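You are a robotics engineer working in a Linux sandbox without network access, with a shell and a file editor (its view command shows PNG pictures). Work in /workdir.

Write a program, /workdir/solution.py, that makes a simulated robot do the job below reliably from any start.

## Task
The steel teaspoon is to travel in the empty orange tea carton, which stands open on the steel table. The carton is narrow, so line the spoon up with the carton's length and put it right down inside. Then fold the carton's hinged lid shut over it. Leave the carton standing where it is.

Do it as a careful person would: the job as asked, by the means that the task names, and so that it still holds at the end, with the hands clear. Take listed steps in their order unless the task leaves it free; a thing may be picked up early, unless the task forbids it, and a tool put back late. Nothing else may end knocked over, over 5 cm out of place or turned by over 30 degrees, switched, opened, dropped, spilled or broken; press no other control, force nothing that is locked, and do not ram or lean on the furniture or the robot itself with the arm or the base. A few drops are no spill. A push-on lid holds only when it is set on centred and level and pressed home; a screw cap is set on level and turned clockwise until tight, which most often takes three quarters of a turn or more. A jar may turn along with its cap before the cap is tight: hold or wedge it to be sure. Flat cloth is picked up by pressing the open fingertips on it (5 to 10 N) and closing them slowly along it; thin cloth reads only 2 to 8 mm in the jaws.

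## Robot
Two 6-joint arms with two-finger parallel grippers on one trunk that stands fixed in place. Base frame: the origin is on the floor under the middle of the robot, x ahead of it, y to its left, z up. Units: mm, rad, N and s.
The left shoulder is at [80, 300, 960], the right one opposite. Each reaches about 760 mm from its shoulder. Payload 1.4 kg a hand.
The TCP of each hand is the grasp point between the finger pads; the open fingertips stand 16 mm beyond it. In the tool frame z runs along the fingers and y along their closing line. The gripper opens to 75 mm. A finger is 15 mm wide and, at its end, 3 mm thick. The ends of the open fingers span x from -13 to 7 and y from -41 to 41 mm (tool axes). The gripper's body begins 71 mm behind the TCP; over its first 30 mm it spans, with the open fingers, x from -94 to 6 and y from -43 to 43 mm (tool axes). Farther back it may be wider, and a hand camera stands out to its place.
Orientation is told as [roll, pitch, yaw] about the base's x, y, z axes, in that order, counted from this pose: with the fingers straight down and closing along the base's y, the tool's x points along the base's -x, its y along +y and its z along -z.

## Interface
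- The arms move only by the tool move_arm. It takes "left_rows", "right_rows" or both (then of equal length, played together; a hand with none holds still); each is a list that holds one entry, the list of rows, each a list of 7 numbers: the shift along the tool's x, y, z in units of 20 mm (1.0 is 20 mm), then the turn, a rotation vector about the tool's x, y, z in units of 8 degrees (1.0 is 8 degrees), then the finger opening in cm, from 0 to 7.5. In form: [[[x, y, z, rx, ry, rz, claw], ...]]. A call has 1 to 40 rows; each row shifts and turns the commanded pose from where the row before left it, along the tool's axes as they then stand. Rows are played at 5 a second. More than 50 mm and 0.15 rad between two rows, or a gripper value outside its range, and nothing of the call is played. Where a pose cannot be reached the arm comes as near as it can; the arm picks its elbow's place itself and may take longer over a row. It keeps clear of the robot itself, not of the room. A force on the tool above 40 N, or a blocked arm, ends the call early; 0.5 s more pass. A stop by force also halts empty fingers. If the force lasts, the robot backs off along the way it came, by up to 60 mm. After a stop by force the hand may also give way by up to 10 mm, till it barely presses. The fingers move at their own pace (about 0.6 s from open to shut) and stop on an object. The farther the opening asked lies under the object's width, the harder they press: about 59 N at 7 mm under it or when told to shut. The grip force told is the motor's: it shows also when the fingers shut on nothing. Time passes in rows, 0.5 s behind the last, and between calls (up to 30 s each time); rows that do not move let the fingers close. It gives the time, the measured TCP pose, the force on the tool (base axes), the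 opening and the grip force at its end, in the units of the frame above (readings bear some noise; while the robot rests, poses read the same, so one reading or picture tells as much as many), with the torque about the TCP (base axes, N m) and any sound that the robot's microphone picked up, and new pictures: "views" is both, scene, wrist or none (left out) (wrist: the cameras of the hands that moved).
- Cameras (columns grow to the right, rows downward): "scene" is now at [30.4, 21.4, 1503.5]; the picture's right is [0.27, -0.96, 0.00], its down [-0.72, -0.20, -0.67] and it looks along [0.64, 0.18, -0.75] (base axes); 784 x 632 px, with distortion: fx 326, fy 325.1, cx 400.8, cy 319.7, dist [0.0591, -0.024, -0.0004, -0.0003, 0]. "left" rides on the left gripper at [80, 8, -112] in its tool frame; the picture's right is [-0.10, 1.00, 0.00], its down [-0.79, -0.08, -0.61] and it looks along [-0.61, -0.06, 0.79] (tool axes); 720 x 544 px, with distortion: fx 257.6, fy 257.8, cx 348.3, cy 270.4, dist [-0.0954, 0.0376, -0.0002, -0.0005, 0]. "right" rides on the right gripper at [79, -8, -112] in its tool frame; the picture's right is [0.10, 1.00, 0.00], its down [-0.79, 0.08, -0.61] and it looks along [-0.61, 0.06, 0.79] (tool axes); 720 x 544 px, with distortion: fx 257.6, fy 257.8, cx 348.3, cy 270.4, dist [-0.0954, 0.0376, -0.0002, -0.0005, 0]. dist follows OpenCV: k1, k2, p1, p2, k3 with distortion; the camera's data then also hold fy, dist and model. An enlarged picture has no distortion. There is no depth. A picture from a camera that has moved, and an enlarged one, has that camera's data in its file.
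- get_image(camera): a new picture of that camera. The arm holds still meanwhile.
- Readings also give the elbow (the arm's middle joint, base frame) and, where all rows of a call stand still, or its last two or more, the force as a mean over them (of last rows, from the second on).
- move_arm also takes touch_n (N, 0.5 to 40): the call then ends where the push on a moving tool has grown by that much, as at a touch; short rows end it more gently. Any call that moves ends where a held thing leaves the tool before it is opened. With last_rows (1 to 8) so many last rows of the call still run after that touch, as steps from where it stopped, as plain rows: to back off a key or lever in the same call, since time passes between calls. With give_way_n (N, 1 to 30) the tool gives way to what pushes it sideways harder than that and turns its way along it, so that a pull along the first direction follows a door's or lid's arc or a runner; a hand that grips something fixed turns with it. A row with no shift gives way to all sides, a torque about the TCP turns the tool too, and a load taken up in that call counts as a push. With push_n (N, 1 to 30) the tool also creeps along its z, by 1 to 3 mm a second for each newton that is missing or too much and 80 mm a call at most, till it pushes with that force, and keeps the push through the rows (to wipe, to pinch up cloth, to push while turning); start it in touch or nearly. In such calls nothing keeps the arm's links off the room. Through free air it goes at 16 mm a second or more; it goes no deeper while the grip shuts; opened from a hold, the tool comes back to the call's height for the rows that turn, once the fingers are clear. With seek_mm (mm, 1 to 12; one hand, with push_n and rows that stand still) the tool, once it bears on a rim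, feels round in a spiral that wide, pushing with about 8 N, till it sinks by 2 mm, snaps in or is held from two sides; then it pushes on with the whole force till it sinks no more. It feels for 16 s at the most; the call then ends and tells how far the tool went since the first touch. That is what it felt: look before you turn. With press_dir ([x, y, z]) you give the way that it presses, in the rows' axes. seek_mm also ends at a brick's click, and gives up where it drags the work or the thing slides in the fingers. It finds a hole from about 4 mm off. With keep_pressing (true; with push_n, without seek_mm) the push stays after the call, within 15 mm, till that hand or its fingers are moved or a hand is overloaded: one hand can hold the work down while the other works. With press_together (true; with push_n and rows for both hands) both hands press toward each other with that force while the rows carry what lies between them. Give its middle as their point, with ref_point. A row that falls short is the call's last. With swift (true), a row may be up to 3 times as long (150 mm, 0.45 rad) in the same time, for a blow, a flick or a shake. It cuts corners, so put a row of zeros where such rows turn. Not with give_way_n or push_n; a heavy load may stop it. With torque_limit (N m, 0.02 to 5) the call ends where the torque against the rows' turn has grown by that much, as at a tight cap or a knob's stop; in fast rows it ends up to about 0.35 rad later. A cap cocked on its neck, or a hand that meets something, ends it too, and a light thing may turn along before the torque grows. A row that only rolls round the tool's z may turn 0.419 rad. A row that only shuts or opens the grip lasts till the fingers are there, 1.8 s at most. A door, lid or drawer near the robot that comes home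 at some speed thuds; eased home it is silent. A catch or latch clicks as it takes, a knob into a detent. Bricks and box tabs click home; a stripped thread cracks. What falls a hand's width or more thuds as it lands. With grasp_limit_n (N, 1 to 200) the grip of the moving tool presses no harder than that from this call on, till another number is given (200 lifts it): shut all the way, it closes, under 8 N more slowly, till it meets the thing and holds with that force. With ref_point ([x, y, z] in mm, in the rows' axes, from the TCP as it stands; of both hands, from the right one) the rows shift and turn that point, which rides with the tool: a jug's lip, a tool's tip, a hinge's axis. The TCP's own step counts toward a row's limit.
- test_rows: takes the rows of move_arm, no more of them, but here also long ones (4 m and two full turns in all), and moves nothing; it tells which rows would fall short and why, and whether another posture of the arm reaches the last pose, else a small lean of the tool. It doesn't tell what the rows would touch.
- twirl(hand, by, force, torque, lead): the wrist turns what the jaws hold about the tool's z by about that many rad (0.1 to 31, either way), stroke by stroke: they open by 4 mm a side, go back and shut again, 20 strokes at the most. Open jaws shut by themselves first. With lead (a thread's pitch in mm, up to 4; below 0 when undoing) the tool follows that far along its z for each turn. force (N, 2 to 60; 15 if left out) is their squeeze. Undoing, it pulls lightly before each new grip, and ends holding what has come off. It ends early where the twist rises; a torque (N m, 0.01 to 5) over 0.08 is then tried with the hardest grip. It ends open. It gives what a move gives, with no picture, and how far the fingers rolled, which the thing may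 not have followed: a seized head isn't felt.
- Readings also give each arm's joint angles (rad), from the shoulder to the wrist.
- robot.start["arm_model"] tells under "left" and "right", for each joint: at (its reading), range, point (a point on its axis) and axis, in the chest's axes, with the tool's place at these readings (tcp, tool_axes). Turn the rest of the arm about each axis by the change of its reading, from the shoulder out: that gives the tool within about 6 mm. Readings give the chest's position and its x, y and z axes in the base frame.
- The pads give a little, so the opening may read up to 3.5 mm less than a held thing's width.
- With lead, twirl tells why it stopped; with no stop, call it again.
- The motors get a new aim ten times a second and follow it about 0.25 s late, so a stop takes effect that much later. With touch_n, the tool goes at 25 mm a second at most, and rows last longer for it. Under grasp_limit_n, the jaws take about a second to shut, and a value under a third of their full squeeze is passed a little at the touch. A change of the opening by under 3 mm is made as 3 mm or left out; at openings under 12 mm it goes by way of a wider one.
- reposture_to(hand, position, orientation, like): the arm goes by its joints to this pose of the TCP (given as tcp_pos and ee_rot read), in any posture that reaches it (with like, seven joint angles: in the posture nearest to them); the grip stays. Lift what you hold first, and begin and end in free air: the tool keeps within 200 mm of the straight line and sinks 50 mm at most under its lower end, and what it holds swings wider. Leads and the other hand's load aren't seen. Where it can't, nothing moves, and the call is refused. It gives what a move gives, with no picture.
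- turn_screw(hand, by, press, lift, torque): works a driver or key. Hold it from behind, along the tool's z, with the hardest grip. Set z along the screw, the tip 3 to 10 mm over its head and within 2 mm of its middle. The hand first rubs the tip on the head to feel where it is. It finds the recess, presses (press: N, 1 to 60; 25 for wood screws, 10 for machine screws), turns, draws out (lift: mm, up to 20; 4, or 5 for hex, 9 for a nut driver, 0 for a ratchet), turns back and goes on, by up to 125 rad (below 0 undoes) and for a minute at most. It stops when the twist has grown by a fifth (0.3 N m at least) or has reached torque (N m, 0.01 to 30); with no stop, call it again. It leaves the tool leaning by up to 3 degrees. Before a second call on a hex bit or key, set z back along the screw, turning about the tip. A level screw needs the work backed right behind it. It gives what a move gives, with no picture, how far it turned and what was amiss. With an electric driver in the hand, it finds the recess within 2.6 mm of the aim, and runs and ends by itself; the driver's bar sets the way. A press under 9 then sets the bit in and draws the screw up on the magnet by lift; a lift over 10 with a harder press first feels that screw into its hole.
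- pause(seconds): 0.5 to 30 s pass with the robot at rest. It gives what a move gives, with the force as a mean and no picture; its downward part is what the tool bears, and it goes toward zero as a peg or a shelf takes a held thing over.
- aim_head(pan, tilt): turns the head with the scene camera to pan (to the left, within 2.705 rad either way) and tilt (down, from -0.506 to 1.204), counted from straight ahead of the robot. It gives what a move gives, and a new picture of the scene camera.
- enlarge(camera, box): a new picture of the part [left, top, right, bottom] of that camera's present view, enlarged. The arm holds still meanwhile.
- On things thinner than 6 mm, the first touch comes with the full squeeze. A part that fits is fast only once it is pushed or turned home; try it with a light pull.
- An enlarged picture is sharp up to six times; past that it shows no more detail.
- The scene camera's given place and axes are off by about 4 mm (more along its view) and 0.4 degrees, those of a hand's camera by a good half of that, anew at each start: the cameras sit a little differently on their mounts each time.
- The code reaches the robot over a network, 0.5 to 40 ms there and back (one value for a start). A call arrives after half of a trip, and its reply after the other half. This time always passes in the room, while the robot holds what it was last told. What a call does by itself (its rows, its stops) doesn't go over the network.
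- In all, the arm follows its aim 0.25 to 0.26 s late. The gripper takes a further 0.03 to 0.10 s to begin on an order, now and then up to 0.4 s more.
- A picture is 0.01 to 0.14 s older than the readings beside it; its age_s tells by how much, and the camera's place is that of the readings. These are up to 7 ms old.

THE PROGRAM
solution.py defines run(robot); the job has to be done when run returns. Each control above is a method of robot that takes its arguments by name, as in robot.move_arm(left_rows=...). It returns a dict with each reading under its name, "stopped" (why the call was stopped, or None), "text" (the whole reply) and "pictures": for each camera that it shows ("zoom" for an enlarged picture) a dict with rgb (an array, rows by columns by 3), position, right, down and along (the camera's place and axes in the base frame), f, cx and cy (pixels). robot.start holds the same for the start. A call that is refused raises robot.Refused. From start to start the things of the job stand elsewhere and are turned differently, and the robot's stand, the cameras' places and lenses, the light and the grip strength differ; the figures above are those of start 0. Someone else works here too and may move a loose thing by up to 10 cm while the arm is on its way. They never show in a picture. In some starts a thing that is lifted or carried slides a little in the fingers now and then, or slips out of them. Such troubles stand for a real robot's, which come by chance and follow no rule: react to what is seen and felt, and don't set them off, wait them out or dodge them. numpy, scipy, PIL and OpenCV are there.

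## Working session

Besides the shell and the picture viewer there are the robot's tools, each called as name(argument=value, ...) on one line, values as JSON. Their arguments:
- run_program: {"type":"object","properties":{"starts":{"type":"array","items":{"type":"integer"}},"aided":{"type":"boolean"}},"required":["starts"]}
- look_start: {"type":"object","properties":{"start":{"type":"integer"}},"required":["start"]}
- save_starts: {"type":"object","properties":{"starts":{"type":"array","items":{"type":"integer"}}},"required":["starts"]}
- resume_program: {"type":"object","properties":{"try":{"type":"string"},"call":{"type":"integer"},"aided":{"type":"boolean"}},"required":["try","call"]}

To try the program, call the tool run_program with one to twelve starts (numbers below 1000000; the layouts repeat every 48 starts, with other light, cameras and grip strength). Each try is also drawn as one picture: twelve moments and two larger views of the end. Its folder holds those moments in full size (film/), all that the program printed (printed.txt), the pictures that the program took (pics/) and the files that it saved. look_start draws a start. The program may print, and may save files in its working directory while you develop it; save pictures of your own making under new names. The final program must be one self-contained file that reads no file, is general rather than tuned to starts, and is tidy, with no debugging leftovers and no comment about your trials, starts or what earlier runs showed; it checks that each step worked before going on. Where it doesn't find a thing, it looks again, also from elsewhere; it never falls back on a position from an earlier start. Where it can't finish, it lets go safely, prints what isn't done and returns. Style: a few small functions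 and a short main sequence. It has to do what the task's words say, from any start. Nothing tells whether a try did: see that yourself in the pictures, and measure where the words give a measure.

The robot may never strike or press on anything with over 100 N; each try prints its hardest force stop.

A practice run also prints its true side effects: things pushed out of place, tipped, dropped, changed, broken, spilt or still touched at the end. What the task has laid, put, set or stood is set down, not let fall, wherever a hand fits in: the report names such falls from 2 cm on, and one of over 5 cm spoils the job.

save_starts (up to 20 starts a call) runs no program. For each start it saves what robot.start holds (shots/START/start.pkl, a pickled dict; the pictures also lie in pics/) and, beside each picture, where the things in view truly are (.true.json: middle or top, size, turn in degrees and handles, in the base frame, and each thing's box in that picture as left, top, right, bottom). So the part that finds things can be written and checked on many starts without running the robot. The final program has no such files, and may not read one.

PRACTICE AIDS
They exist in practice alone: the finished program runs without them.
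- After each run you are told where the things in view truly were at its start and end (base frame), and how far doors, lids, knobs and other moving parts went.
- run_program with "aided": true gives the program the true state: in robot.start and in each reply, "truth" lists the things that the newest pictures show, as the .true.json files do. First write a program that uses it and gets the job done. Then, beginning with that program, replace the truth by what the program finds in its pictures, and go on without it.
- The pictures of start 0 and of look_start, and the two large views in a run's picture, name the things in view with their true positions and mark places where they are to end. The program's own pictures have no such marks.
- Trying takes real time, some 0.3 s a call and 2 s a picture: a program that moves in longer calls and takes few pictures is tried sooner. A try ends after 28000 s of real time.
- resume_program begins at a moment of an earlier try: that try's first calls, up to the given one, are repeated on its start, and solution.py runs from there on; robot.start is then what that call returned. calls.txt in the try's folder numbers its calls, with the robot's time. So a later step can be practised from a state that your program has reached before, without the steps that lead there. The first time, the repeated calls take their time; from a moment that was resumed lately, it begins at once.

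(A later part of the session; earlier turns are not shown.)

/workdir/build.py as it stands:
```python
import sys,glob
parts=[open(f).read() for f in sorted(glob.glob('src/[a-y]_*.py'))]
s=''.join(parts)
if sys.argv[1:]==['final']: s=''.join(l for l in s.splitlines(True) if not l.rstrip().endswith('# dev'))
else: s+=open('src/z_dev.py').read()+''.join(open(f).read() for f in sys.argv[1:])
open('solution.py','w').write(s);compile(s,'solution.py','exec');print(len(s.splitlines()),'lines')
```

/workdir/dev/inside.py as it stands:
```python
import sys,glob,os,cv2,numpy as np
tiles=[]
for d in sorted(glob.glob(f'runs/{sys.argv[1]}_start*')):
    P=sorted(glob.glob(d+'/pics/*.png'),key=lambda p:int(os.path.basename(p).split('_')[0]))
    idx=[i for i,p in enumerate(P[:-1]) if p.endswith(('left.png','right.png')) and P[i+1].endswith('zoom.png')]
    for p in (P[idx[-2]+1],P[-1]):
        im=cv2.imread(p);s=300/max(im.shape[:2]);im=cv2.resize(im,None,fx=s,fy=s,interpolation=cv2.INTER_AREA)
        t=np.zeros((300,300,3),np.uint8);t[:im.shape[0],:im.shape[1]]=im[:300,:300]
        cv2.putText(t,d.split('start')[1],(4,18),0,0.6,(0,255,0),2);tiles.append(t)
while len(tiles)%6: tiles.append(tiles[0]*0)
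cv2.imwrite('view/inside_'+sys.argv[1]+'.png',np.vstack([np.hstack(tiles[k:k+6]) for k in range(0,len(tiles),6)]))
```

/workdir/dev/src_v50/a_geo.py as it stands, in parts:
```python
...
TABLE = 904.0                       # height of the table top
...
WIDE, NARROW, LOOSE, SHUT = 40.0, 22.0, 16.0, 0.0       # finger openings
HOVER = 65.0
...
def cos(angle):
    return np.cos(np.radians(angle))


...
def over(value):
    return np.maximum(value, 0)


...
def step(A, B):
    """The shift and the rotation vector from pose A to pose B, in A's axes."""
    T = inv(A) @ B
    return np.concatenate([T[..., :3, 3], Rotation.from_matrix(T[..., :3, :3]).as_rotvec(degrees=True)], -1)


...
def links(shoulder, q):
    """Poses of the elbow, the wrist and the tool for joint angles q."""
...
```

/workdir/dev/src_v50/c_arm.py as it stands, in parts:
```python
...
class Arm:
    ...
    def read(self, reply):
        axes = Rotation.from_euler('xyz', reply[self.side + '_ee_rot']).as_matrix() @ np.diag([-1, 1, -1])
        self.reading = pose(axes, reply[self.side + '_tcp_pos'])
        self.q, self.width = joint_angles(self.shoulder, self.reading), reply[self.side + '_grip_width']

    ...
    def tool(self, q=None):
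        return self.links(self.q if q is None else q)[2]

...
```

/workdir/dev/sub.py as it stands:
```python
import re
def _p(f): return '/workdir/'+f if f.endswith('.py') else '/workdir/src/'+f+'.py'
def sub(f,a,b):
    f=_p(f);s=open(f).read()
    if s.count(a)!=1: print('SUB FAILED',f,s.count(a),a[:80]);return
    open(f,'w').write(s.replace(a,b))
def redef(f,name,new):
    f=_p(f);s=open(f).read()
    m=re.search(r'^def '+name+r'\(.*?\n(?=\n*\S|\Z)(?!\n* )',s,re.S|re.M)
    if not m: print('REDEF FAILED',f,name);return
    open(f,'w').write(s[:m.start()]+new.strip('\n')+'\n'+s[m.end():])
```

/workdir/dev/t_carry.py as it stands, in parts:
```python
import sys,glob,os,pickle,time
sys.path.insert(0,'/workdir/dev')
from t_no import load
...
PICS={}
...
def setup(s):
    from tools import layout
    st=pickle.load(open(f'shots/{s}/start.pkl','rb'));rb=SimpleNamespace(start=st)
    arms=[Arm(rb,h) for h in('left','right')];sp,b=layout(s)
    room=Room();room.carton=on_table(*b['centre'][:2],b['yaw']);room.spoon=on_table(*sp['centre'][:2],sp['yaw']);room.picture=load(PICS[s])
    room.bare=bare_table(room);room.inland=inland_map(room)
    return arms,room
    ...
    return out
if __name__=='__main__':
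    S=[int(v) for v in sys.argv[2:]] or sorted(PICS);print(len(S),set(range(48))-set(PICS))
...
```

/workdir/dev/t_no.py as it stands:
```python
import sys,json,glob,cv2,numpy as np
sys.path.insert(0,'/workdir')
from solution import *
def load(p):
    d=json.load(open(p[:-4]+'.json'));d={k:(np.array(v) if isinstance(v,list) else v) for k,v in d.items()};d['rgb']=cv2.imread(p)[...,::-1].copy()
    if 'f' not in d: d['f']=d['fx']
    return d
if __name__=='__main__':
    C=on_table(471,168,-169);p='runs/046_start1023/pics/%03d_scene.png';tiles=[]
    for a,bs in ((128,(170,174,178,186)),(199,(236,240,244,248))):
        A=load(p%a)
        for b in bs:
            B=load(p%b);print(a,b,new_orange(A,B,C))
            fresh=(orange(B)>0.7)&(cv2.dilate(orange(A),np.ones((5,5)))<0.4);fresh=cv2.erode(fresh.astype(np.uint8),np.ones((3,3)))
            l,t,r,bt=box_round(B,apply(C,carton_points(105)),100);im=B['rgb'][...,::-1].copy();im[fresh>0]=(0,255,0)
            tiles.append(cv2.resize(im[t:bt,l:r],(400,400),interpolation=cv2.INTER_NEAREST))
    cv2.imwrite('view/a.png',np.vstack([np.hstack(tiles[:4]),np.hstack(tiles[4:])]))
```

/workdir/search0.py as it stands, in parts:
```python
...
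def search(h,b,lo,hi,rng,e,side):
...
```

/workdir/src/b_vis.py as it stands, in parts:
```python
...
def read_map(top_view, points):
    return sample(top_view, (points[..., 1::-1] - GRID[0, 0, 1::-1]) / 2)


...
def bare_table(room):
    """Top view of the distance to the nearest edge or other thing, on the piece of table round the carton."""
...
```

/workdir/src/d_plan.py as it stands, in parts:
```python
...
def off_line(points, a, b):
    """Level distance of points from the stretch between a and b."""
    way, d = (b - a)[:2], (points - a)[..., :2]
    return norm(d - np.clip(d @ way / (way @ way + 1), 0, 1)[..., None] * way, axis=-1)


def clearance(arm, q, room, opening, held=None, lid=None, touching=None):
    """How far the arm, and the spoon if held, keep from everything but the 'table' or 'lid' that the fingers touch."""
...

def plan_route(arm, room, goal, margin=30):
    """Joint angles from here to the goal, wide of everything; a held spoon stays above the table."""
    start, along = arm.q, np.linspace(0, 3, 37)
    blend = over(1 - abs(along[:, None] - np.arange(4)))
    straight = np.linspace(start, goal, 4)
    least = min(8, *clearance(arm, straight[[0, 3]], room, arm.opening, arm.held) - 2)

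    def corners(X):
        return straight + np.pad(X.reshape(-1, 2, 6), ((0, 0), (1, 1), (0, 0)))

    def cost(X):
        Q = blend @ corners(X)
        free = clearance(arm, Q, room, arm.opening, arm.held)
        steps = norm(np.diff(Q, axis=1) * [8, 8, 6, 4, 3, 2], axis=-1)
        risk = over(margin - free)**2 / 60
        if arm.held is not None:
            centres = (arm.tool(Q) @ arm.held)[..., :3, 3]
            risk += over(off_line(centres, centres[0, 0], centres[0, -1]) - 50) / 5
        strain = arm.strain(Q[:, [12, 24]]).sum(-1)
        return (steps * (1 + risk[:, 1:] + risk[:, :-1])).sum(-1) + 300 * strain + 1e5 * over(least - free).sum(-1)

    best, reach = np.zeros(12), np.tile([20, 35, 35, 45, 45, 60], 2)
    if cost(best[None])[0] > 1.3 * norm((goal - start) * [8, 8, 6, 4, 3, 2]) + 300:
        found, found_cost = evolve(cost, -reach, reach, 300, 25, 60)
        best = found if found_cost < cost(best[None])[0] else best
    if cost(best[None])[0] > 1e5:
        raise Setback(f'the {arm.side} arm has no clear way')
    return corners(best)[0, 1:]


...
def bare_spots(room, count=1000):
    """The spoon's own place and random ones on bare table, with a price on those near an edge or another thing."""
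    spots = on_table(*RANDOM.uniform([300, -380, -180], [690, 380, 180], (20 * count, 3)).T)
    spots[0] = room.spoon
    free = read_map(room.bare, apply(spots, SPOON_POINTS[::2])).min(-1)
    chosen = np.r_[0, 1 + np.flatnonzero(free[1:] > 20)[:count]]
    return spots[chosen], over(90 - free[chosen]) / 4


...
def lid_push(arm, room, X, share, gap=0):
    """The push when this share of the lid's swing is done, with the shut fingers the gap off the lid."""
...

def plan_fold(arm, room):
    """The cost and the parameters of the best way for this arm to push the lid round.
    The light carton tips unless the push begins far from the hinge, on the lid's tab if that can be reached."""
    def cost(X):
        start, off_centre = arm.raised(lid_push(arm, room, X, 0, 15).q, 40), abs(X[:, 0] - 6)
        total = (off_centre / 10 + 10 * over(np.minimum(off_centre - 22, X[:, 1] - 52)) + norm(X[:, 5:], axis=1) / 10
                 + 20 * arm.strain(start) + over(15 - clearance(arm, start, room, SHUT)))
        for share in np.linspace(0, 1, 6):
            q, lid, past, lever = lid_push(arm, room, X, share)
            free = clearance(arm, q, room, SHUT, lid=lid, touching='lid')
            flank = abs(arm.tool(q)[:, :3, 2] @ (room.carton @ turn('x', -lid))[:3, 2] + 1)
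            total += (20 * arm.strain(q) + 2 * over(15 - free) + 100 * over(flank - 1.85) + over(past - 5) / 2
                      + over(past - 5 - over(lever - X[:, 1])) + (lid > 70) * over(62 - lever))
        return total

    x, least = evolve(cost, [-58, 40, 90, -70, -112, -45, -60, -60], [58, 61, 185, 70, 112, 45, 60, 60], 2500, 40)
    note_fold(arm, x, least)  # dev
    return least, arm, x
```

View /workdir/view/a.png

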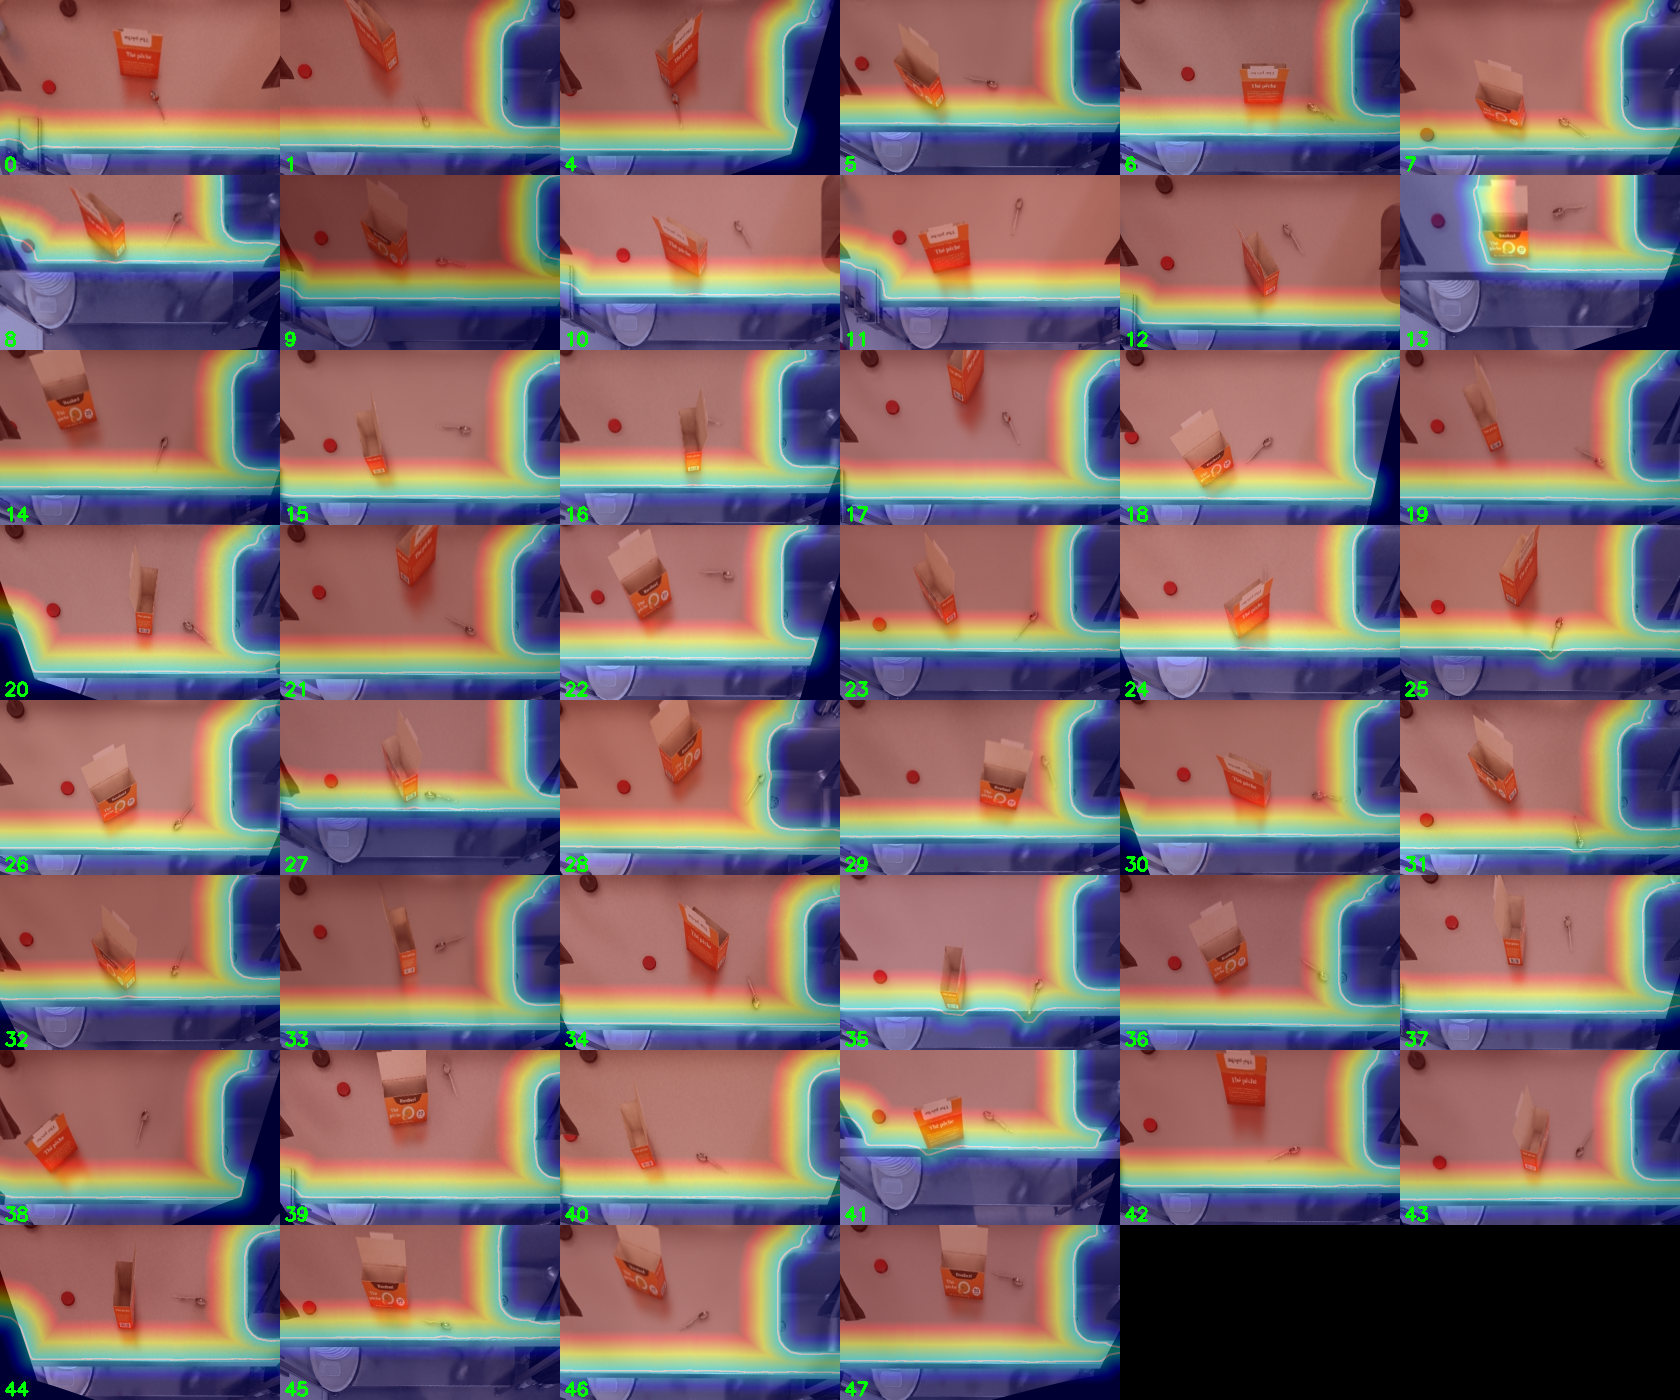

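```bash
cd /workdir; cat > dev/t_route.py <<'EOF'
import sys;sys.path.insert(0,'/workdir/dev')
import t_carry as tc
from t_carry import *
import inspect
base=open('/workdir/src/d_plan.py').read()
import re
code=re.search(r'^def plan_route.*?\n\n\n',base,re.S|re.M).group(0)
old=[l for l in code.split('\n') if 'risk +=' in l][0]
VAR={'old':"            risk += over(off_line(centres, centres[0, 0], centres[0, -1]) - 50) / 5",
 'a':"            inland = read_map(room.inland, centres); risk += over(1.5 * np.maximum(centres[..., 2] - TABLE, HOVER) - 30 - inland) / 60 + over(30 - inland) / 5",
 'b':"            inland = read_map(room.inland, centres); risk += over(np.maximum(centres[..., 2] - TABLE, 120) - inland)**2 / 2000",
 'c':"            inland = read_map(room.inland, centres); risk += over(centres[..., 2] - TABLE + 60 - inland)**2 / 4000",
 'd':"            inland = read_map(room.inland, centres); risk += over(centres[..., 2] - TABLE + 60 - inland)**2 / 1500",
}
def exposure(arm,room,path):
    corners=[arm.q]+list(path);Q=[]
    for a,b in zip(corners,corners[1:]):
        fine=links(arm.shoulder,np.linspace(a,b,21))[2];rows=step(fine[:-1],fine[1:])
        size=max(norm(rows[:,:3],axis=1).max(),4.5*norm(rows[:,3:],axis=1).max())*20
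        Q+=list(np.linspace(a,b,int(size/30)+2)[1:])
    Q=np.array(Q);c=(arm.tool(Q)@arm.held)[:,:3,3];h=c[:,2]-TABLE;inl=read_map(room.inland,c[None])[0]
    m=np.interp(h,[60,130,200],[25,40,180]);th=np.linspace(0.03,1.54,20)
    p=np.where(inl>0,0.5*np.exp(-over(inl)[:,None]/m[:,None]/np.cos(th)).mean(1),1)
    return len(Q),p.sum(),inl.min(),clearance(arm,Q,room,SHUT,arm.held).min(),h.max()
def work(job):
    s,kind,side,q0,goal,held,spoon,x=job
    arms,room=setup(s);arm=arms[side=='right'];room.spoon=spoon;room.bare=bare_table(room) if False else room.bare
    arm.q,arm.held,arm.opening=q0,held,SHUT;out={}
    for k in sys.argv[2].split(','):
        g=dict(vars(tc));exec(code.replace(old,VAR[k]) if k in VAR else code,g)
        try: out[k]=exposure(arm,room,g['plan_route'](arm,room,goal))
        except Setback: out[k]=(np.nan,)*5
    return out
if __name__=='__main__':
    J=pickle.load(open(sys.argv[1],'rb'))
    with Pool(2) as p: R=p.map(work,J,1)
    for k in R[0]:
        A=np.array([r[k] for r in R]);print(k,'rows %.0f exposure %.1f'%tuple(np.nansum(A[:,:2],0)),'inland<30:',(A[:,2]<30).sum(),'<0:',(A[:,2]<0).sum(),'clear pct',np.nanpercentile(A[:,3],[0,10,50]).round(0),'fail',np.isnan(A[:,0]).sum())
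    k0=list(R[0])[0]
    for j,r in sorted(zip(J,R),key=lambda jr:-jr[1][k0][1])[:14]: print(j[:3],{k:tuple(np.round(v,1).tolist()) for k,v in r.items()})
EOF
time python dev/t_route.py /tmp/carry0.pkl old,a,b,c,d
```

```text
old rows 1524 exposure 104.0 inland<30: 0 <0: 0 clear pct [17. 20. 27.] fail 0
a rows 1545 exposure 43.3 inland<30: 0 <0: 0 clear pct [13. 18. 25.] fail 0
b rows 1584 exposure 54.4 inland<30: 0 <0: 0 clear pct [13. 19. 26.] fail 0
c rows 1582 exposure 42.4 inland<30: 0 <0: 0 clear pct [ 7. 18. 25.] fail 0
d rows 1616 exposure 35.8 inland<30: 1 <0: 0 clear pct [ 7. 14. 24.] fail 0
(41, 'dip', 'right') {'old': (33.0, 7.4, 34.8, 18.0, 311.0), 'a': (34.0, 1.4, 44.1, 17.7, 187.7), 'b': (35.0, 1.6, 44.1, 15.0, 187.7), 'c': (33.0, 1.4, 44.1, 17.1, 187.7), 'd': (38.0, 1.1, 44.1, 14.0, 187.7)}
(27, 'dip', 'right') {'old': (37.0, 6.6, 38.1, 20.3, 495.8), 'a': (36.0, 3.6, 46.5, 20.3, 232.1), 'b': (32.0, 2.8, 60.4, 20.3, 328.6), 'c': (34.0, 2.4, 51.6, 20.3, 219.1), 'd': (27.0, 2.3, 65.0, 20.3, 242.3)}
(8, 'dip', 'right') {'old': (28.0, 5.5, 55.4, 23.1, 304.9), 'a': (31.0, 1.1, 64.9, 15.3, 186.1), 'b': (30.0, 1.4, 59.4, 15.3, 186.1), 'c': (31.0, 1.5, 58.6, 15.3, 186.1), 'd': (35.0, 0.8, 67.1, 12.5, 186.1)}
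(35, 'dip', 'right') {'old': (27.0, 4.6, 57.0, 17.9, 336.5), 'a': (25.0, 1.2, 62.0, 17.9, 208.6), 'b': (27.0, 1.4, 62.0, 17.9, 204.7), 'c': (28.0, 1.4, 62.0, 17.9, 220.8), 'd': (25.0, 1.1, 62.0, 17.9, 189.8)}
(5, 'dip', 'left') {'old': (21.0, 3.9, 40.8, 24.2, 224.5), 'a': (29.0, 2.2, 57.7, 22.7, 270.6), 'b': (31.0, 1.5, 68.1, 26.1, 259.4), 'c': (32.0, 1.5, 56.5, 22.8, 267.0), 'd': (26.0, 0.5, 56.7, 11.4, 169.9)}
(6, 'dip', 'right') {'old': (38.0, 3.6, 74.6, 20.8, 291.2), 'a': (37.0, 1.0, 95.3, 20.8, 204.3), 'b': (35.0, 1.6, 88.6, 20.8, 241.9), 'c': (35.0, 1.1, 89.5, 20.8, 223.7), 'd': (39.0, 0.5, 89.7, 15.5, 186.9)}
(13, 'dip', 'right') {'old': (18.0, 3.0, 32.6, 28.1, 196.7), 'a': (23.0, 1.8, 32.6, 12.9, 185.4), 'b': (22.0, 3.0, 32.6, 18.3, 243.3), 'c': (24.0, 1.4, 32.6, 7.3, 185.4), 'd': (18.0, 1.6, 29.3, 7.0, 185.4)}
(40, 'dip', 'left') {'old': (32.0, 2.9, 158.3, 26.4, 371.0), 'a': (34.0, 1.3, 169.1, 26.4, 252.4), 'b': (33.0, 1.8, 166.8, 26.4, 259.9), 'c': (31.0, 1.3, 167.6, 26.4, 238.8), 'd': (33.0, 1.1, 165.5, 26.4, 278.1)}
(32, 'dip', 'right') {'old': (21.0, 2.9, 81.2, 21.6, 296.5), 'a': (23.0, 1.5, 87.1, 21.6, 275.4), 'b': (24.0, 2.3, 87.1, 21.6, 240.1), 'c': (30.0, 2.3, 87.1, 21.6, 230.0), 'd': (27.0, 2.2, 87.1, 18.8, 235.7)}
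(44, 'dip', 'right') {'old': (26.0, 2.9, 90.8, 18.0, 368.5), 'a': (33.0, 1.1, 119.1, 18.0, 239.9), 'b': (26.0, 1.3, 133.8, 18.0, 294.6), 'c': (29.0, 1.1, 142.0, 18.0, 263.6), 'd': (29.0, 1.0, 137.9, 18.0, 259.2)}
(24, 'stage', 'right') {'old': (33.0, 2.8, 73.3, 16.9, 411.8), 'a': (17.0, 1.1, 73.3, 16.9, 208.4), 'b': (22.0, 1.2, 73.3, 12.8, 269.7), 'c': (23.0, 0.8, 73.3, 7.8, 226.4), 'd': (25.0, 1.2, 73.3, 12.2, 245.1)}
(38, 'dip', 'left') {'old': (31.0, 2.6, 146.2, 21.3, 301.4), 'a': (30.0, 0.8, 167.7, 21.3, 245.0), 'b': (32.0, 1.8, 165.0, 21.3, 237.4), 'c': (28.0, 1.0, 163.7, 21.3, 208.9), 'd': (30.0, 1.0, 164.1, 21.3, 220.2)}
(18, 'dip', 'left') {'old': (21.0, 2.5, 93.9, 27.6, 276.6), 'a': (23.0, 1.4, 93.9, 27.6, 186.5), 'b': (26.0, 1.1, 93.9, 26.6, 182.1), 'c': (25.0, 1.0, 93.9, 24.1, 180.8), 'd': (26.0, 0.9, 93.9, 16.6, 200.1)}
(15, 'dip', 'left') {'old': (28.0, 2.4, 139.3, 26.4, 339.3), 'a': (28.0, 0.9, 157.8, 26.8, 209.5), 'b': (27.0, 1.2, 154.9, 26.8, 221.8), 'c': (28.0, 1.3, 158.6, 25.2, 274.0), 'd': (28.0, 0.7, 163.4, 26.8, 237.9)}
real	1m45.844s
user	3m17.145s
sys	0m9.722s
```

```bash
cd /workdir; cat > /tmp/e1.py <<'EOF'
exec(open('dev/sub.py').read())
sub('d_plan','''            risk += over(off_line(centres, centres[0, 0], centres[0, -1]) - 50) / 5
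''','''            height, inland = np.maximum(centres[..., 2] - TABLE, HOVER), read_map(room.inland, centres)
            risk += over(1.5 * height - 30 - inland) / 60 + over(30 - inland) / 5
''')
sub('d_plan','''a held spoon stays above the table."""''','''a held spoon stays low and off the table's edge."""''')
sub('d_plan','''    return spots[chosen], over(90 - free[chosen]) / 4
''','''    inland = read_map(room.inland, spots[None, chosen, :3, 3])[0]
    return spots[chosen], (over(90 - free[chosen]) + over(110 - inland)) / 4
''')
EOF
python /tmp/e1.py; time python dev/t_carry.py /tmp/carry1.pkl; cat > /tmp/c.py <<'EOF'
import pickle,numpy as np
for f in ('/tmp/carry0.pkl','/tmp/carry1.pkl'):
    J=pickle.load(open(f,'rb'));d=[j for j in J if j[1]=='dip'];print(f,len(J),len(d),np.percentile([j[-1] for j in d],[10,50,90,100]).round(),'stages per layout',np.bincount(np.bincount([j[0] for j in J if j[1]=='stage'],minlength=48)))
EOF
python /tmp/c.py
```

```text
46 {2, 3}
77
/tmp/carry0.pkl 77 46 [ 49.  59.  77. 112.] stages per layout [17 31]
/tmp/carry1.pkl 77 46 [ 50.  61.  81. 112.] stages per layout [18 29  1]
real	4m59.232s
user	9m42.432s
sys	0m6.029s
```

```bash
cd /workdir; cmp solution.py dev/solution_v50.py && echo same; sed -i "s/^old=.*/old=[l for l in code.split('\\\\n') if 'risk +=' in l][0]/" dev/t_route.py; time python dev/t_route.py /tmp/carry1.pkl now; cat > dev/t_fold2.py <<'EOF'
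import sys;sys.path.insert(0,'/workdir/dev')
import t_carry as tc
from t_carry import *
import re
code=re.search(r'^def plan_fold.*',''.join(l for l in open('/workdir/src/d_plan.py') if not l.rstrip().endswith('# dev')),re.S|re.M).group(0)
def work(s):
    arms,room=setup(s);out={}
    for k,extra in (('old',''),('bend',' + over(38 - q[:, 2]) / 4')):
        g=dict(vars(tc));exec(code.replace('(lid > 70) * over(62 - lever))','(lid > 70) * over(62 - lever)'+extra+')'),g)
        c,arm,x=min((g['plan_fold'](a,room) for a in arms),key=lambda p:p[0])
        P=[lid_push(arm,room,x,sh) for sh in np.linspace(0,1,6)]
        out[k]=(arm.side[0],round(float(c)),round(float(min(p.q[2] for p in P))),round(float(P[0].lever)),round(float(min(clearance(arm,p.q,room,SHUT,lid=p.lid,touching='lid') for p in P))))
    return s,out
if __name__=='__main__':
    with Pool(2) as p:
        for s,o in p.map(work,sorted(PICS),1):
            if o['old'][2]<38: print(s,o)
EOF
time python dev/t_fold2.py
```

```text
same
now rows 1568 exposure 39.3 inland<30: 1 <0: 0 clear pct [ 9. 17. 24.] fail 0
(27, 'dip', 'right') {'now': (32.0, 2.5, 45.8, 26.4, 260.5)}
(5, 'dip', 'right') {'now': (33.0, 2.3, 27.9, 25.4, 213.7)}
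(13, 'dip', 'right') {'now': (22.0, 2.3, 42.2, 21.1, 189.5)}
(15, 'dip', 'left') {'now': (31.0, 2.1, 131.2, 25.0, 267.2)}
(32, 'dip', 'right') {'now': (30.0, 1.9, 116.6, 23.3, 224.1)}
(35, 'dip', 'right') {'now': (24.0, 1.3, 70.4, 18.3, 208.4)}
(8, 'dip', 'right') {'now': (33.0, 1.1, 56.3, 12.7, 187.9)}
(41, 'dip', 'right') {'now': (27.0, 1.1, 42.3, 16.1, 190.3)}
(29, 'dip', 'right') {'now': (24.0, 1.1, 75.0, 27.1, 223.9)}
(24, 'dip', 'left') {'now': (25.0, 1.0, 77.1, 18.1, 212.1)}
(9, 'dip', 'right') {'now': (26.0, 1.0, 146.9, 24.2, 193.8)}
(18, 'dip', 'left') {'now': (26.0, 1.0, 94.9, 27.3, 185.4)}
(16, 'stage', 'right') {'now': (24.0, 1.0, 113.1, 25.2, 189.6)}
(45, 'dip', 'right') {'now': (18.0, 0.9, 83.2, 23.7, 186.6)}
16 {'old': ('r', 0, 31, 64, 35), 'bend': ('r', 0, 41, 63, 41)}
19 {'old': ('l', 8, 36, 63, 22), 'bend': ('r', 2, 39, 64, 16)}
21 {'old': ('r', 2, 27, 62, 25), 'bend': ('r', 7, 51, 61, 16)}
23 {'old': ('r', 6, 29, 60, 19), 'bend': ('r', 2, 46, 64, 15)}
25 {'old': ('r', 1, 29, 64, 25), 'bend': ('r', 3, 69, 62, 18)}
28 {'old': ('l', 9, 36, 66, 23), 'bend': ('l', 4, 45, 64, 15)}
42 {'old': ('l', 0, 27, 62, 24), 'bend': ('r', 6, 42, 62, 19)}
46 {'old': ('l', 60, 28, 67, 19), 'bend': ('l', 59, 41, 67, 19)}
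real	0m32.019s
user	0m58.804s
sys	0m3.028s

real	1m29.286s
user	2m49.715s
sys	0m7.082s
```

```bash
cd /workdir; cat > /tmp/e1.py <<'EOF'
exec(open('dev/sub.py').read())
sub('d_plan','''(lid > 70) * over(62 - lever))''','''(lid > 70) * over(62 - lever)
                      + over(38 - q[:, 2]) / 4)''')
EOF
python /tmp/e1.py; python build.py final; python /tmp/chk.py; rm -rf dev/src_v52; cp -r src dev/src_v52; cp solution.py dev/solution_v52.py; diff dev/solution_v50.py solution.py
```

```text
1339 lines
unused top ['run']
unused attr set()
unused meth ['__init__', '__init__', '__init__']
[(20, 'lower_into_carton'), (20, 'snap'), (21, 'clearance'), (22, 'plan_pick'), (28, 'fit_spoon'), (29, 'plan_route')]
422c422,431
< def bare_table(rough, room):
---
> def read_map(top_view, points):
>     return sample(top_view, (points[..., 1::-1] - GRID[0, 0, 1::-1]) / 2)
> 
> 
> def depth_in(area):
>     """Top view of how far inside this area each place lies."""
>     return 2 * cv2.distanceTransform(area.astype(np.uint8), cv2.DIST_L2, 5)
> 
> 
> def bare_table(room):
424c433
<     local = apply(inv(room.spoon), GRID)
---
>     rough, local = roughness(room.picture, room.carton), apply(inv(room.spoon), GRID)
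427,428c436
<     clear = (marks == 0) | (sizes[marks, cv2.CC_STAT_AREA] < 25)
<     bare = 2 * cv2.distanceTransform(clear.astype(np.uint8), cv2.DIST_L2, 5)
---
>     bare = depth_in((marks == 0) | (sizes[marks, cv2.CC_STAT_AREA] < 25))
433a442,449
> def inland_map(room):
>     """Top view of the distance from the table's edge, negative beyond it; things on the table do not count."""
>     hidden = in_sight(room.picture, GRID) & ~in_sight(room.picture, GRID, room.carton)
>     grown = depth_in((room.bare == 0) & ~hidden) < 110
>     grown[0] = False
>     return depth_in(grown) - 92
> 
> 
650c666
<     """Joint angles from here to the goal, wide of everything; a held spoon stays above the table."""
---
>     """Joint angles from here to the goal, wide of everything; a held spoon stays low and off the table's edge."""
666c682,683
<             risk += over(off_line(centres, centres[0, 0], centres[0, -1]) - 50) / 5
---
>             height, inland = np.maximum(centres[..., 2] - TABLE, HOVER), read_map(room.inland, centres)
>             risk += over(1.5 * height - 30 - inland) / 60 + over(30 - inland) / 5
853,854c870
<     cells = (apply(spots, SPOON_POINTS[::2])[..., 1::-1] - GRID[0, 0, 1::-1]) / 2
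<     free = sample(room.bare, cells).min(-1)
---
>     free = read_map(room.bare, apply(spots, SPOON_POINTS[::2])).min(-1)
856c872,873
<     return spots[chosen], over(90 - free[chosen]) / 4
---
>     inland = read_map(room.inland, spots[None, chosen, :3, 3])[0]
>     return spots[chosen], (over(90 - free[chosen]) + over(110 - inland)) / 4
928c945,946
<                       + over(past - 5 - over(lever - X[:, 1])) + (lid > 70) * over(62 - lever))
---
>                       + over(past - 5 - over(lever - X[:, 1])) + (lid > 70) * over(62 - lever)
>                       + over(38 - q[:, 2]) / 4)
943c961
<         self.bare = None                                                # top view of the free table
---
>         self.bare = self.inland = None                                  # top views of the room left on the table
1212c1230,1231
<     room.bare = bare_table(roughness(room.picture, room.carton), room)
---
>     room.bare = bare_table(room)
>     room.inland = inland_map(room)
```

run_program(starts=[3032,3037,3065,3051,3059,3029,3056,3030,3045,3049,3066,3070])

```text
start 3032: the program ran to its end; ended at 300 s after 181 calls; force stops 0; side effects: none; picture: runs/052_start3032/film.png
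truly, at the start (base frame, mm): teaspoon middle [680.0, -126.0, 911.0], turned -26.0 degrees; tea box middle [635.0, 134.0, 954.0], turned 49.0 degrees; tea box lid middle [607.0, 159.0, 1036.0], turned to 105.0 degrees (shut 0.0, open 105.0); red jar lid middle [619.0, 450.0, 907.0], turned -90.0 degrees; can opener head middle [495.0, 693.0, 917.0], slid to -0.0 (shut 0.0, open 100.0); can opener crank middle [403.0, 693.0, 1017.0], turned to 0.0 degrees (shut 0.0, open 360.0)
truly, at the end (base frame, mm): tea box middle [635.0, 134.0, 954.0], turned 49.0 degrees; tea box lid middle [637.0, 132.0, 1005.0], turned to -0.0 degrees (shut 0.0, open 105.0); red jar lid middle [619.0, 450.0, 907.0], turned -90.0 degrees; can opener crank middle [403.0, 693.0, 1017.0], turned to 0.0 degrees (shut 0.0, open 360.0)
truly, parts that move: tea box lid turns from 0 (shut) to 105 (open) degrees: 105 at the start, -0 to 105 on the way, -0 at the end; can opener head slides from 0 (shut) to 100 (open) mm: -0 at the start, -0 to -0 on the way, -0 at the end; can opener crank turns from 0 (shut) to 360 (open) degrees: 0 at the start, 0 to 0 on the way, 0 at the end
Setback: the spoon slipped.

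start 3037: the program ran to its end; ended at 366 s after 230 calls; force stops 0; side effects: none; picture: runs/052_start3037/film.png
truly, at the start (base frame, mm): teaspoon middle [737.0, -118.0, 911.0], turned 106.0 degrees; tea box middle [587.0, 118.0, 954.0], turned -91.0 degrees; tea box lid middle [624.0, 117.0, 1036.0], turned to 105.0 degrees (shut 0.0, open 105.0); red jar lid middle [699.0, 400.0, 907.0], turned -90.0 degrees; can opener head middle [445.0, 643.0, 917.0], slid to -0.0 (shut 0.0, open 100.0); can opener crank middle [353.0, 643.0, 1017.0], turned to 0.0 degrees (shut 0.0, open 360.0)
truly, at the end (base frame, mm): teaspoon middle [599.0, 121.0, 915.0], turned -95.0 degrees; tea box middle [586.0, 119.0, 954.0], turned -90.0 degrees; tea box lid middle [583.0, 119.0, 1005.0], turned to -0.0 degrees (shut 0.0, open 105.0); can opener crank middle [353.0, 643.0, 1017.0], turned to 0.0 degrees (shut 0.0, open 360.0); can opener head middle [445.0, 643.0, 917.0], slid to -0.0 (shut 0.0, open 100.0)
truly, parts that move: tea box lid turns from 0 (shut) to 105 (open) degrees: 105 at the start, -0 to 105 on the way, -0 at the end; can opener head slides from 0 (shut) to 100 (open) mm: -0 at the start, -0 to -0 on the way, -0 at the end; can opener crank turns from 0 (shut) to 360 (open) degrees: 0 at the start, 0 to 0 on the way, 0 at the end; silver drive wheel turns from 0 (shut) to 360 (open) degrees: 0 at the start, 0 to 0 on the way, 0 at the end

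start 3065: the program ran to its end; ended at 862 s after 556 calls; force stops 0; side effects: none; picture: runs/052_start3065/film.png
truly, at the start (base frame, mm): teaspoon middle [600.0, -75.0, 911.0], turned 60.0 degrees; tea box middle [547.0, 143.0, 954.0], turned 108.0 degrees; tea box lid middle [511.0, 132.0, 1036.0], turned to 105.0 degrees (shut 0.0, open 105.0); red jar lid middle [623.0, 400.0, 907.0], turned -90.0 degrees; can opener head middle [445.0, 643.0, 917.0], slid to -0.0 (shut 0.0, open 100.0)
truly, at the end (base frame, mm): teaspoon middle [552.0, 148.0, 915.0], turned -74.0 degrees; tea box middle [547.0, 144.0, 954.0], turned 108.0 degrees; tea box lid middle [549.0, 146.0, 1005.0], turned to -0.0 degrees (shut 0.0, open 105.0); can opener crank middle [353.0, 643.0, 1017.0], turned to 0.0 degrees (shut 0.0, open 360.0); red jar lid middle [623.0, 400.0, 907.0], turned -90.0 degrees; can opener head middle [445.0, 643.0, 917.0], slid to -0.0 (shut 0.0, open 100.0)
truly, parts that move: tea box lid turns from 0 (shut) to 105 (open) degrees: 105 at the start, -0 to 105 on the way, -0 at the end; can opener head slides from 0 (shut) to 100 (open) mm: -0 at the start, -0 to -0 on the way, -0 at the end; can opener crank turns from 0 (shut) to 360 (open) degrees: 0 at the start, 0 to 0 on the way, 0 at the end; silver drive wheel turns from 0 (shut) to 360 (open) degrees: 0 at the start, 0 to 0 on the way, 0 at the end
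Setback: the spoon was not caught.
Setback: the spoon slipped.
Setback: the spoon slipped.
Setback: the spoon slipped.
Setback: the spoon slipped.
Setback: the spoon slipped.
Setback: the spoon slipped.
Setback: the spoon was not caught.
Setback: the spoon slipped.
Setback: the spoon slipped.
Setback: the spoon slipped.

start 3051: the program ran to its end; ended at 205 s after 129 calls; force stops 0; side effects: none; picture: runs/052_start3051/film.png
truly, at the start (base frame, mm): teaspoon middle [499.0, -91.0, 911.0], turned 82.0 degrees; tea box middle [560.0, 66.0, 954.0], turned -152.0 degrees; tea box lid middle [577.0, 33.0, 1036.0], turned to 105.0 degrees (shut 0.0, open 105.0); red jar lid middle [566.0, 350.0, 907.0], turned -90.0 degrees; can opener head middle [395.0, 593.0, 917.0], slid to -0.0 (shut 0.0, open 100.0); can opener crank middle [303.0, 593.0, 1017.0], turned to 0.0 degrees (shut 0.0, open 360.0)
truly, at the end (base frame, mm): teaspoon middle [570.0, 59.0, 915.0], turned -159.0 degrees; tea box middle [562.0, 67.0, 954.0], turned -152.0 degrees; tea box lid middle [560.0, 70.0, 1005.0], turned to -0.0 degrees (shut 0.0, open 105.0); can opener crank middle [303.0, 593.0, 1017.0], turned to 0.0 degrees (shut 0.0, open 360.0); red jar lid middle [566.0, 350.0, 907.0], turned -90.0 degrees; can opener head middle [395.0, 593.0, 917.0], slid to -0.0 (shut 0.0, open 100.0)
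truly, parts that move: tea box lid turns from 0 (shut) to 105 (open) degrees: 105 at the start, -0 to 105 on the way, -0 at the end; can opener head slides from 0 (shut) to 100 (open) mm: -0 at the start, -0 to -0 on the way, -0 at the end; can opener crank turns from 0 (shut) to 360 (open) degrees: 0 at the start, 0 to 0 on the way, 0 at the end; silver drive wheel turns from 0 (shut) to 360 (open) degrees: 0 at the start, 0 to 0 on the way, 0 at the end

start 3059: the program ran to its end; ended at 257 s after 170 calls; force stops 0; side effects: none; picture: runs/052_start3059/film.png
truly, at the start (base frame, mm): teaspoon middle [401.0, -216.0, 911.0], turned -18.0 degrees; tea box middle [433.0, 97.0, 954.0], turned 173.0 degrees; tea box lid middle [428.0, 60.0, 1036.0], turned to 105.0 degrees (shut 0.0, open 105.0); red jar lid middle [487.0, 400.0, 907.0], turned -90.0 degrees; can opener head middle [295.0, 643.0, 917.0], slid to -0.0 (shut 0.0, open 100.0)
truly, at the end (base frame, mm): teaspoon middle [436.0, 96.0, 915.0], turned 173.0 degrees; tea box middle [434.0, 97.0, 954.0], turned 173.0 degrees; tea box lid middle [434.0, 100.0, 1005.0], turned to -0.0 degrees (shut 0.0, open 105.0); red jar lid middle [487.0, 400.0, 907.0], turned -90.0 degrees; can opener crank middle [203.0, 643.0, 1017.0], turned to 0.0 degrees (shut 0.0, open 360.0); silver drive wheel middle [320.0, 643.0, 953.0], turned to 0.0 degrees (shut 0.0, open 360.0); can opener head middle [295.0, 643.0, 917.0], slid to -0.0 (shut 0.0, open 100.0)
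truly, parts that move: tea box lid turns from 0 (shut) to 105 (open) degrees: 105 at the start, -0 to 105 on the way, -0 at the end; can opener head slides from 0 (shut) to 100 (open) mm: -0 at the start, -0 to -0 on the way, -0 at the end; can opener crank turns from 0 (shut) to 360 (open) degrees: 0 at the start, 0 to 0 on the way, 0 at the end; silver drive wheel turns from 0 (shut) to 360 (open) degrees: 0 at the start, 0 to 0 on the way, 0 at the end
Setback: the spoon is not where it was.

start 3029: the program ran to its end; ended at 270 s after 174 calls; force stops 0; side effects: none; picture: runs/052_start3029/film.png
truly, at the start (base frame, mm): teaspoon middle [575.0, -11.0, 911.0], turned -110.0 degrees; tea box middle [534.0, 211.0, 954.0], turned -128.0 degrees; tea box lid middle [563.0, 188.0, 1036.0], turned to 105.0 degrees (shut 0.0, open 105.0); can opener head middle [345.0, 643.0, 917.0], slid to -0.0 (shut 0.0, open 100.0); can opener crank middle [253.0, 643.0, 1017.0], turned to 0.0 degrees (shut 0.0, open 360.0); red jar lid middle [648.0, 466.0, 907.0], turned -90.0 degrees
truly, at the end (base frame, mm): teaspoon middle [489.0, 234.0, 915.0], turned -136.0 degrees; tea box middle [480.0, 237.0, 954.0], turned -125.0 degrees; tea box lid middle [477.0, 238.0, 1005.0], turned to -0.0 degrees (shut 0.0, open 105.0); can opener crank middle [253.0, 643.0, 1017.0], turned to 0.0 degrees (shut 0.0, open 360.0); can opener head middle [345.0, 643.0, 917.0], slid to -0.0 (shut 0.0, open 100.0)
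truly, parts that move: tea box lid turns from 0 (shut) to 105 (open) degrees: 105 at the start, -0 to 105 on the way, -0 at the end; can opener head slides from 0 (shut) to 100 (open) mm: -0 at the start, -0 to -0 on the way, -0 at the end; can opener crank turns from 0 (shut) to 360 (open) degrees: 0 at the start, 0 to 0 on the way, 0 at the end; silver drive wheel turns from 0 (shut) to 360 (open) degrees: 0 at the start, 0 to 0 on the way, 0 at the end
Setback: the carton has been moved.

start 3056: the program ran to its end; ended at 196 s after 127 calls; force stops 0; side effects: none; picture: runs/052_start3056/film.png
truly, at the start (base frame, mm): teaspoon middle [554.0, -162.0, 911.0], turned 157.0 degrees; tea box middle [511.0, 86.0, 954.0], turned -135.0 degrees; tea box lid middle [537.0, 59.0, 1036.0], turned to 105.0 degrees (shut 0.0, open 105.0); can opener head middle [345.0, 643.0, 917.0], slid to -0.0 (shut 0.0, open 100.0); red jar lid middle [648.0, 453.0, 907.0], turned -90.0 degrees
truly, at the end (base frame, mm): teaspoon middle [521.0, 82.0, 915.0], turned -146.0 degrees; tea box middle [512.0, 87.0, 954.0], turned -135.0 degrees; tea box lid middle [509.0, 89.0, 1005.0], turned to -0.0 degrees (shut 0.0, open 105.0); can opener crank middle [253.0, 643.0, 1017.0], turned to 0.0 degrees (shut 0.0, open 360.0); can opener head middle [345.0, 643.0, 917.0], slid to -0.0 (shut 0.0, open 100.0); red jar lid middle [648.0, 453.0, 907.0], turned -90.0 degrees
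truly, parts that move: tea box lid turns from 0 (shut) to 105 (open) degrees: 105 at the start, -0 to 105 on the way, -0 at the end; can opener head slides from 0 (shut) to 100 (open) mm: -0 at the start, -0 to -0 on the way, -0 at the end; can opener crank turns from 0 (shut) to 360 (open) degrees: 0 at the start, 0 to 0 on the way, 0 at the end; silver drive wheel turns from 0 (shut) to 360 (open) degrees: 0 at the start, 0 to 0 on the way, 0 at the end

start 3030: the program ran to its end; ended at 226 s after 148 calls; force stops 0; side effects: none; picture: runs/052_start3030/film.png
truly, at the start (base frame, mm): teaspoon middle [435.0, -253.0, 911.0], turned 61.0 degrees; tea box middle [510.0, -16.0, 954.0], turned 90.0 degrees; tea box lid middle [473.0, -15.0, 1036.0], turned to 105.0 degrees (shut 0.0, open 105.0); red jar lid middle [598.0, 287.0, 907.0], turned -90.0 degrees; can opener head middle [295.0, 643.0, 917.0], slid to -0.0 (shut 0.0, open 100.0)
truly, at the end (base frame, mm): teaspoon middle [503.0, -13.0, 915.0], turned -90.0 degrees; tea box middle [510.0, -15.0, 954.0], turned 90.0 degrees; tea box lid middle [513.0, -14.0, 1005.0], turned to -0.0 degrees (shut 0.0, open 105.0); red jar lid middle [598.0, 287.0, 907.0], turned -90.0 degrees
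truly, parts that move: tea box lid turns from 0 (shut) to 105 (open) degrees: 105 at the start, -0 to 105 on the way, -0 at the end; can opener head slides from 0 (shut) to 100 (open) mm: -0 at the start, -0 to -0 on the way, -0 at the end; silver drive wheel turns from 0 (shut) to 360 (open) degrees: 0 at the start, 0 to 0 on the way, 0 at the end; can opener crank turns from 0 (shut) to 360 (open) degrees: 0 at the start, 0 to 0 on the way, 0 at the end
Setback: the spoon was not caught.

start 3045: the program ran to its end; ended at 292 s after 191 calls; force stops 0; side effects: none; picture: runs/052_start3045/film.png
truly, at the start (base frame, mm): teaspoon middle [495.0, -163.0, 911.0], turned -125.0 degrees; tea box middle [725.0, 6.0, 954.0], turned 139.0 degrees; tea box lid middle [700.0, -22.0, 1036.0], turned to 105.0 degrees (shut 0.0, open 105.0); red jar lid middle [628.0, 400.0, 907.0], turned -90.0 degrees; can opener head middle [245.0, 643.0, 917.0], slid to -0.0 (shut 0.0, open 100.0); dish brush middle [465.0, -590.0, 733.0], turned -87.0 degrees
truly, at the end (base frame, mm): teaspoon middle [728.0, 0.0, 915.0], turned 130.0 degrees; tea box middle [728.0, 4.0, 954.0], turned 140.0 degrees; tea box lid middle [729.0, 6.0, 1005.0], turned to -0.0 degrees (shut 0.0, open 105.0); red jar lid middle [628.0, 400.0, 907.0], turned -90.0 degrees; can opener head middle [245.0, 643.0, 917.0], slid to -0.0 (shut 0.0, open 100.0)
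truly, parts that move: tea box lid turns from 0 (shut) to 105 (open) degrees: 105 at the start, -0 to 105 on the way, -0 at the end; can opener head slides from 0 (shut) to 100 (open) mm: -0 at the start, -0 to -0 on the way, -0 at the end; silver drive wheel turns from 0 (shut) to 360 (open) degrees: 0 at the start, 0 to 0 on the way, 0 at the end; can opener crank turns from 0 (shut) to 360 (open) degrees: 0 at the start, 0 to 0 on the way, 0 at the end
Setback: the spoon is not held by its edges.

start 3049: the program ran to its end; ended at 257 s after 157 calls; force stops 0; side effects: none; picture: runs/052_start3049/film.png
truly, at the start (base frame, mm): teaspoon middle [458.0, -65.0, 911.0], turned -17.0 degrees; tea box middle [650.0, 70.0, 954.0], turned 150.0 degrees; tea box lid middle [631.0, 38.0, 1036.0], turned to 105.0 degrees (shut 0.0, open 105.0); red jar lid middle [566.0, 400.0, 907.0], turned -90.0 degrees; can opener head middle [345.0, 643.0, 917.0], slid to -0.0 (shut 0.0, open 100.0)
truly, at the end (base frame, mm): teaspoon middle [650.0, 66.0, 915.0], turned 156.0 degrees; tea box middle [649.0, 70.0, 954.0], turned 151.0 degrees; tea box lid middle [650.0, 73.0, 1005.0], turned to -0.0 degrees (shut 0.0, open 105.0); red jar lid middle [566.0, 400.0, 907.0], turned -90.0 degrees; can opener head middle [345.0, 643.0, 917.0], slid to -0.0 (shut 0.0, open 100.0)
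truly, parts that move: tea box lid turns from 0 (shut) to 105 (open) degrees: 105 at the start, -0 to 105 on the way, -0 at the end; can opener head slides from 0 (shut) to 100 (open) mm: -0 at the start, -0 to -0 on the way, -0 at the end; can opener crank turns from 0 (shut) to 360 (open) degrees: 0 at the start, 0 to 0 on the way, 0 at the end; silver drive wheel turns from 0 (shut) to 360 (open) degrees: 0 at the start, 0 to 0 on the way, 0 at the end

start 3066: the program ran to its end; ended at 297 s after 192 calls; force stops 0; side effects: none; picture: runs/052_start3066/film.png
truly, at the start (base frame, mm): teaspoon middle [479.0, -99.0, 911.0], turned -73.0 degrees; tea box middle [709.0, 45.0, 954.0], turned 86.0 degrees; tea box lid middle [672.0, 48.0, 1036.0], turned to 105.0 degrees (shut 0.0, open 105.0); can opener head middle [295.0, 593.0, 917.0], slid to -0.0 (shut 0.0, open 100.0); red jar lid middle [598.0, 428.0, 907.0], turned -90.0 degrees; can opener crank middle [203.0, 593.0, 1017.0], turned to 0.0 degrees (shut 0.0, open 360.0)
truly, at the end (base frame, mm): tea box middle [709.0, 44.0, 954.0], turned 86.0 degrees; tea box lid middle [712.0, 44.0, 1005.0], turned to -0.0 degrees (shut 0.0, open 105.0); can opener crank middle [203.0, 593.0, 1017.0], turned to 0.0 degrees (shut 0.0, open 360.0); can opener head middle [295.0, 593.0, 917.0], slid to -0.0 (shut 0.0, open 100.0); red jar lid middle [598.0, 428.0, 907.0], turned -90.0 degrees
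truly, parts that move: tea box lid turns from 0 (shut) to 105 (open) degrees: 105 at the start, -0 to 105 on the way, -0 at the end; can opener head slides from 0 (shut) to 100 (open) mm: -0 at the start, -0 to -0 on the way, -0 at the end; can opener crank turns from 0 (shut) to 360 (open) degrees: 0 at the start, 0 to 0 on the way, 0 at the end; silver drive wheel turns from 0 (shut) to 360 (open) degrees: 0 at the start, 0 to 0 on the way, 0 at the end
Setback: the spoon is not held by its edges.

start 3070: the program ran to its end; ended at 252 s after 157 calls; force stops 0; side effects: none; picture: runs/052_start3070/film.png
truly, at the start (base frame, mm): teaspoon middle [506.0, 20.0, 911.0], turned -62.0 degrees; tea box middle [651.0, 207.0, 954.0], turned -112.0 degrees; tea box lid middle [685.0, 193.0, 1036.0], turned to 105.0 degrees (shut 0.0, open 105.0); dish brush middle [465.0, -540.0, 733.0], turned -87.0 degrees; can opener head middle [245.0, 693.0, 917.0], slid to -0.0 (shut 0.0, open 100.0); red jar lid middle [548.0, 612.0, 907.0], turned -90.0 degrees
truly, at the end (base frame, mm): teaspoon middle [656.0, 207.0, 915.0], turned -115.0 degrees; tea box middle [652.0, 208.0, 954.0], turned -112.0 degrees; tea box lid middle [649.0, 208.0, 1005.0], turned to -0.0 degrees (shut 0.0, open 105.0)
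truly, parts that move: tea box lid turns from 0 (shut) to 105 (open) degrees: 105 at the start, -0 to 105 on the way, -0 at the end; can opener head slides from 0 (shut) to 100 (open) mm: -0 at the start, -0 to -0 on the way, -0 at the end
```

```bash
cd /workdir; cmp solution.py dev/solution_v52.py && echo same; python dev/inside.py 052
```

```text
same
```

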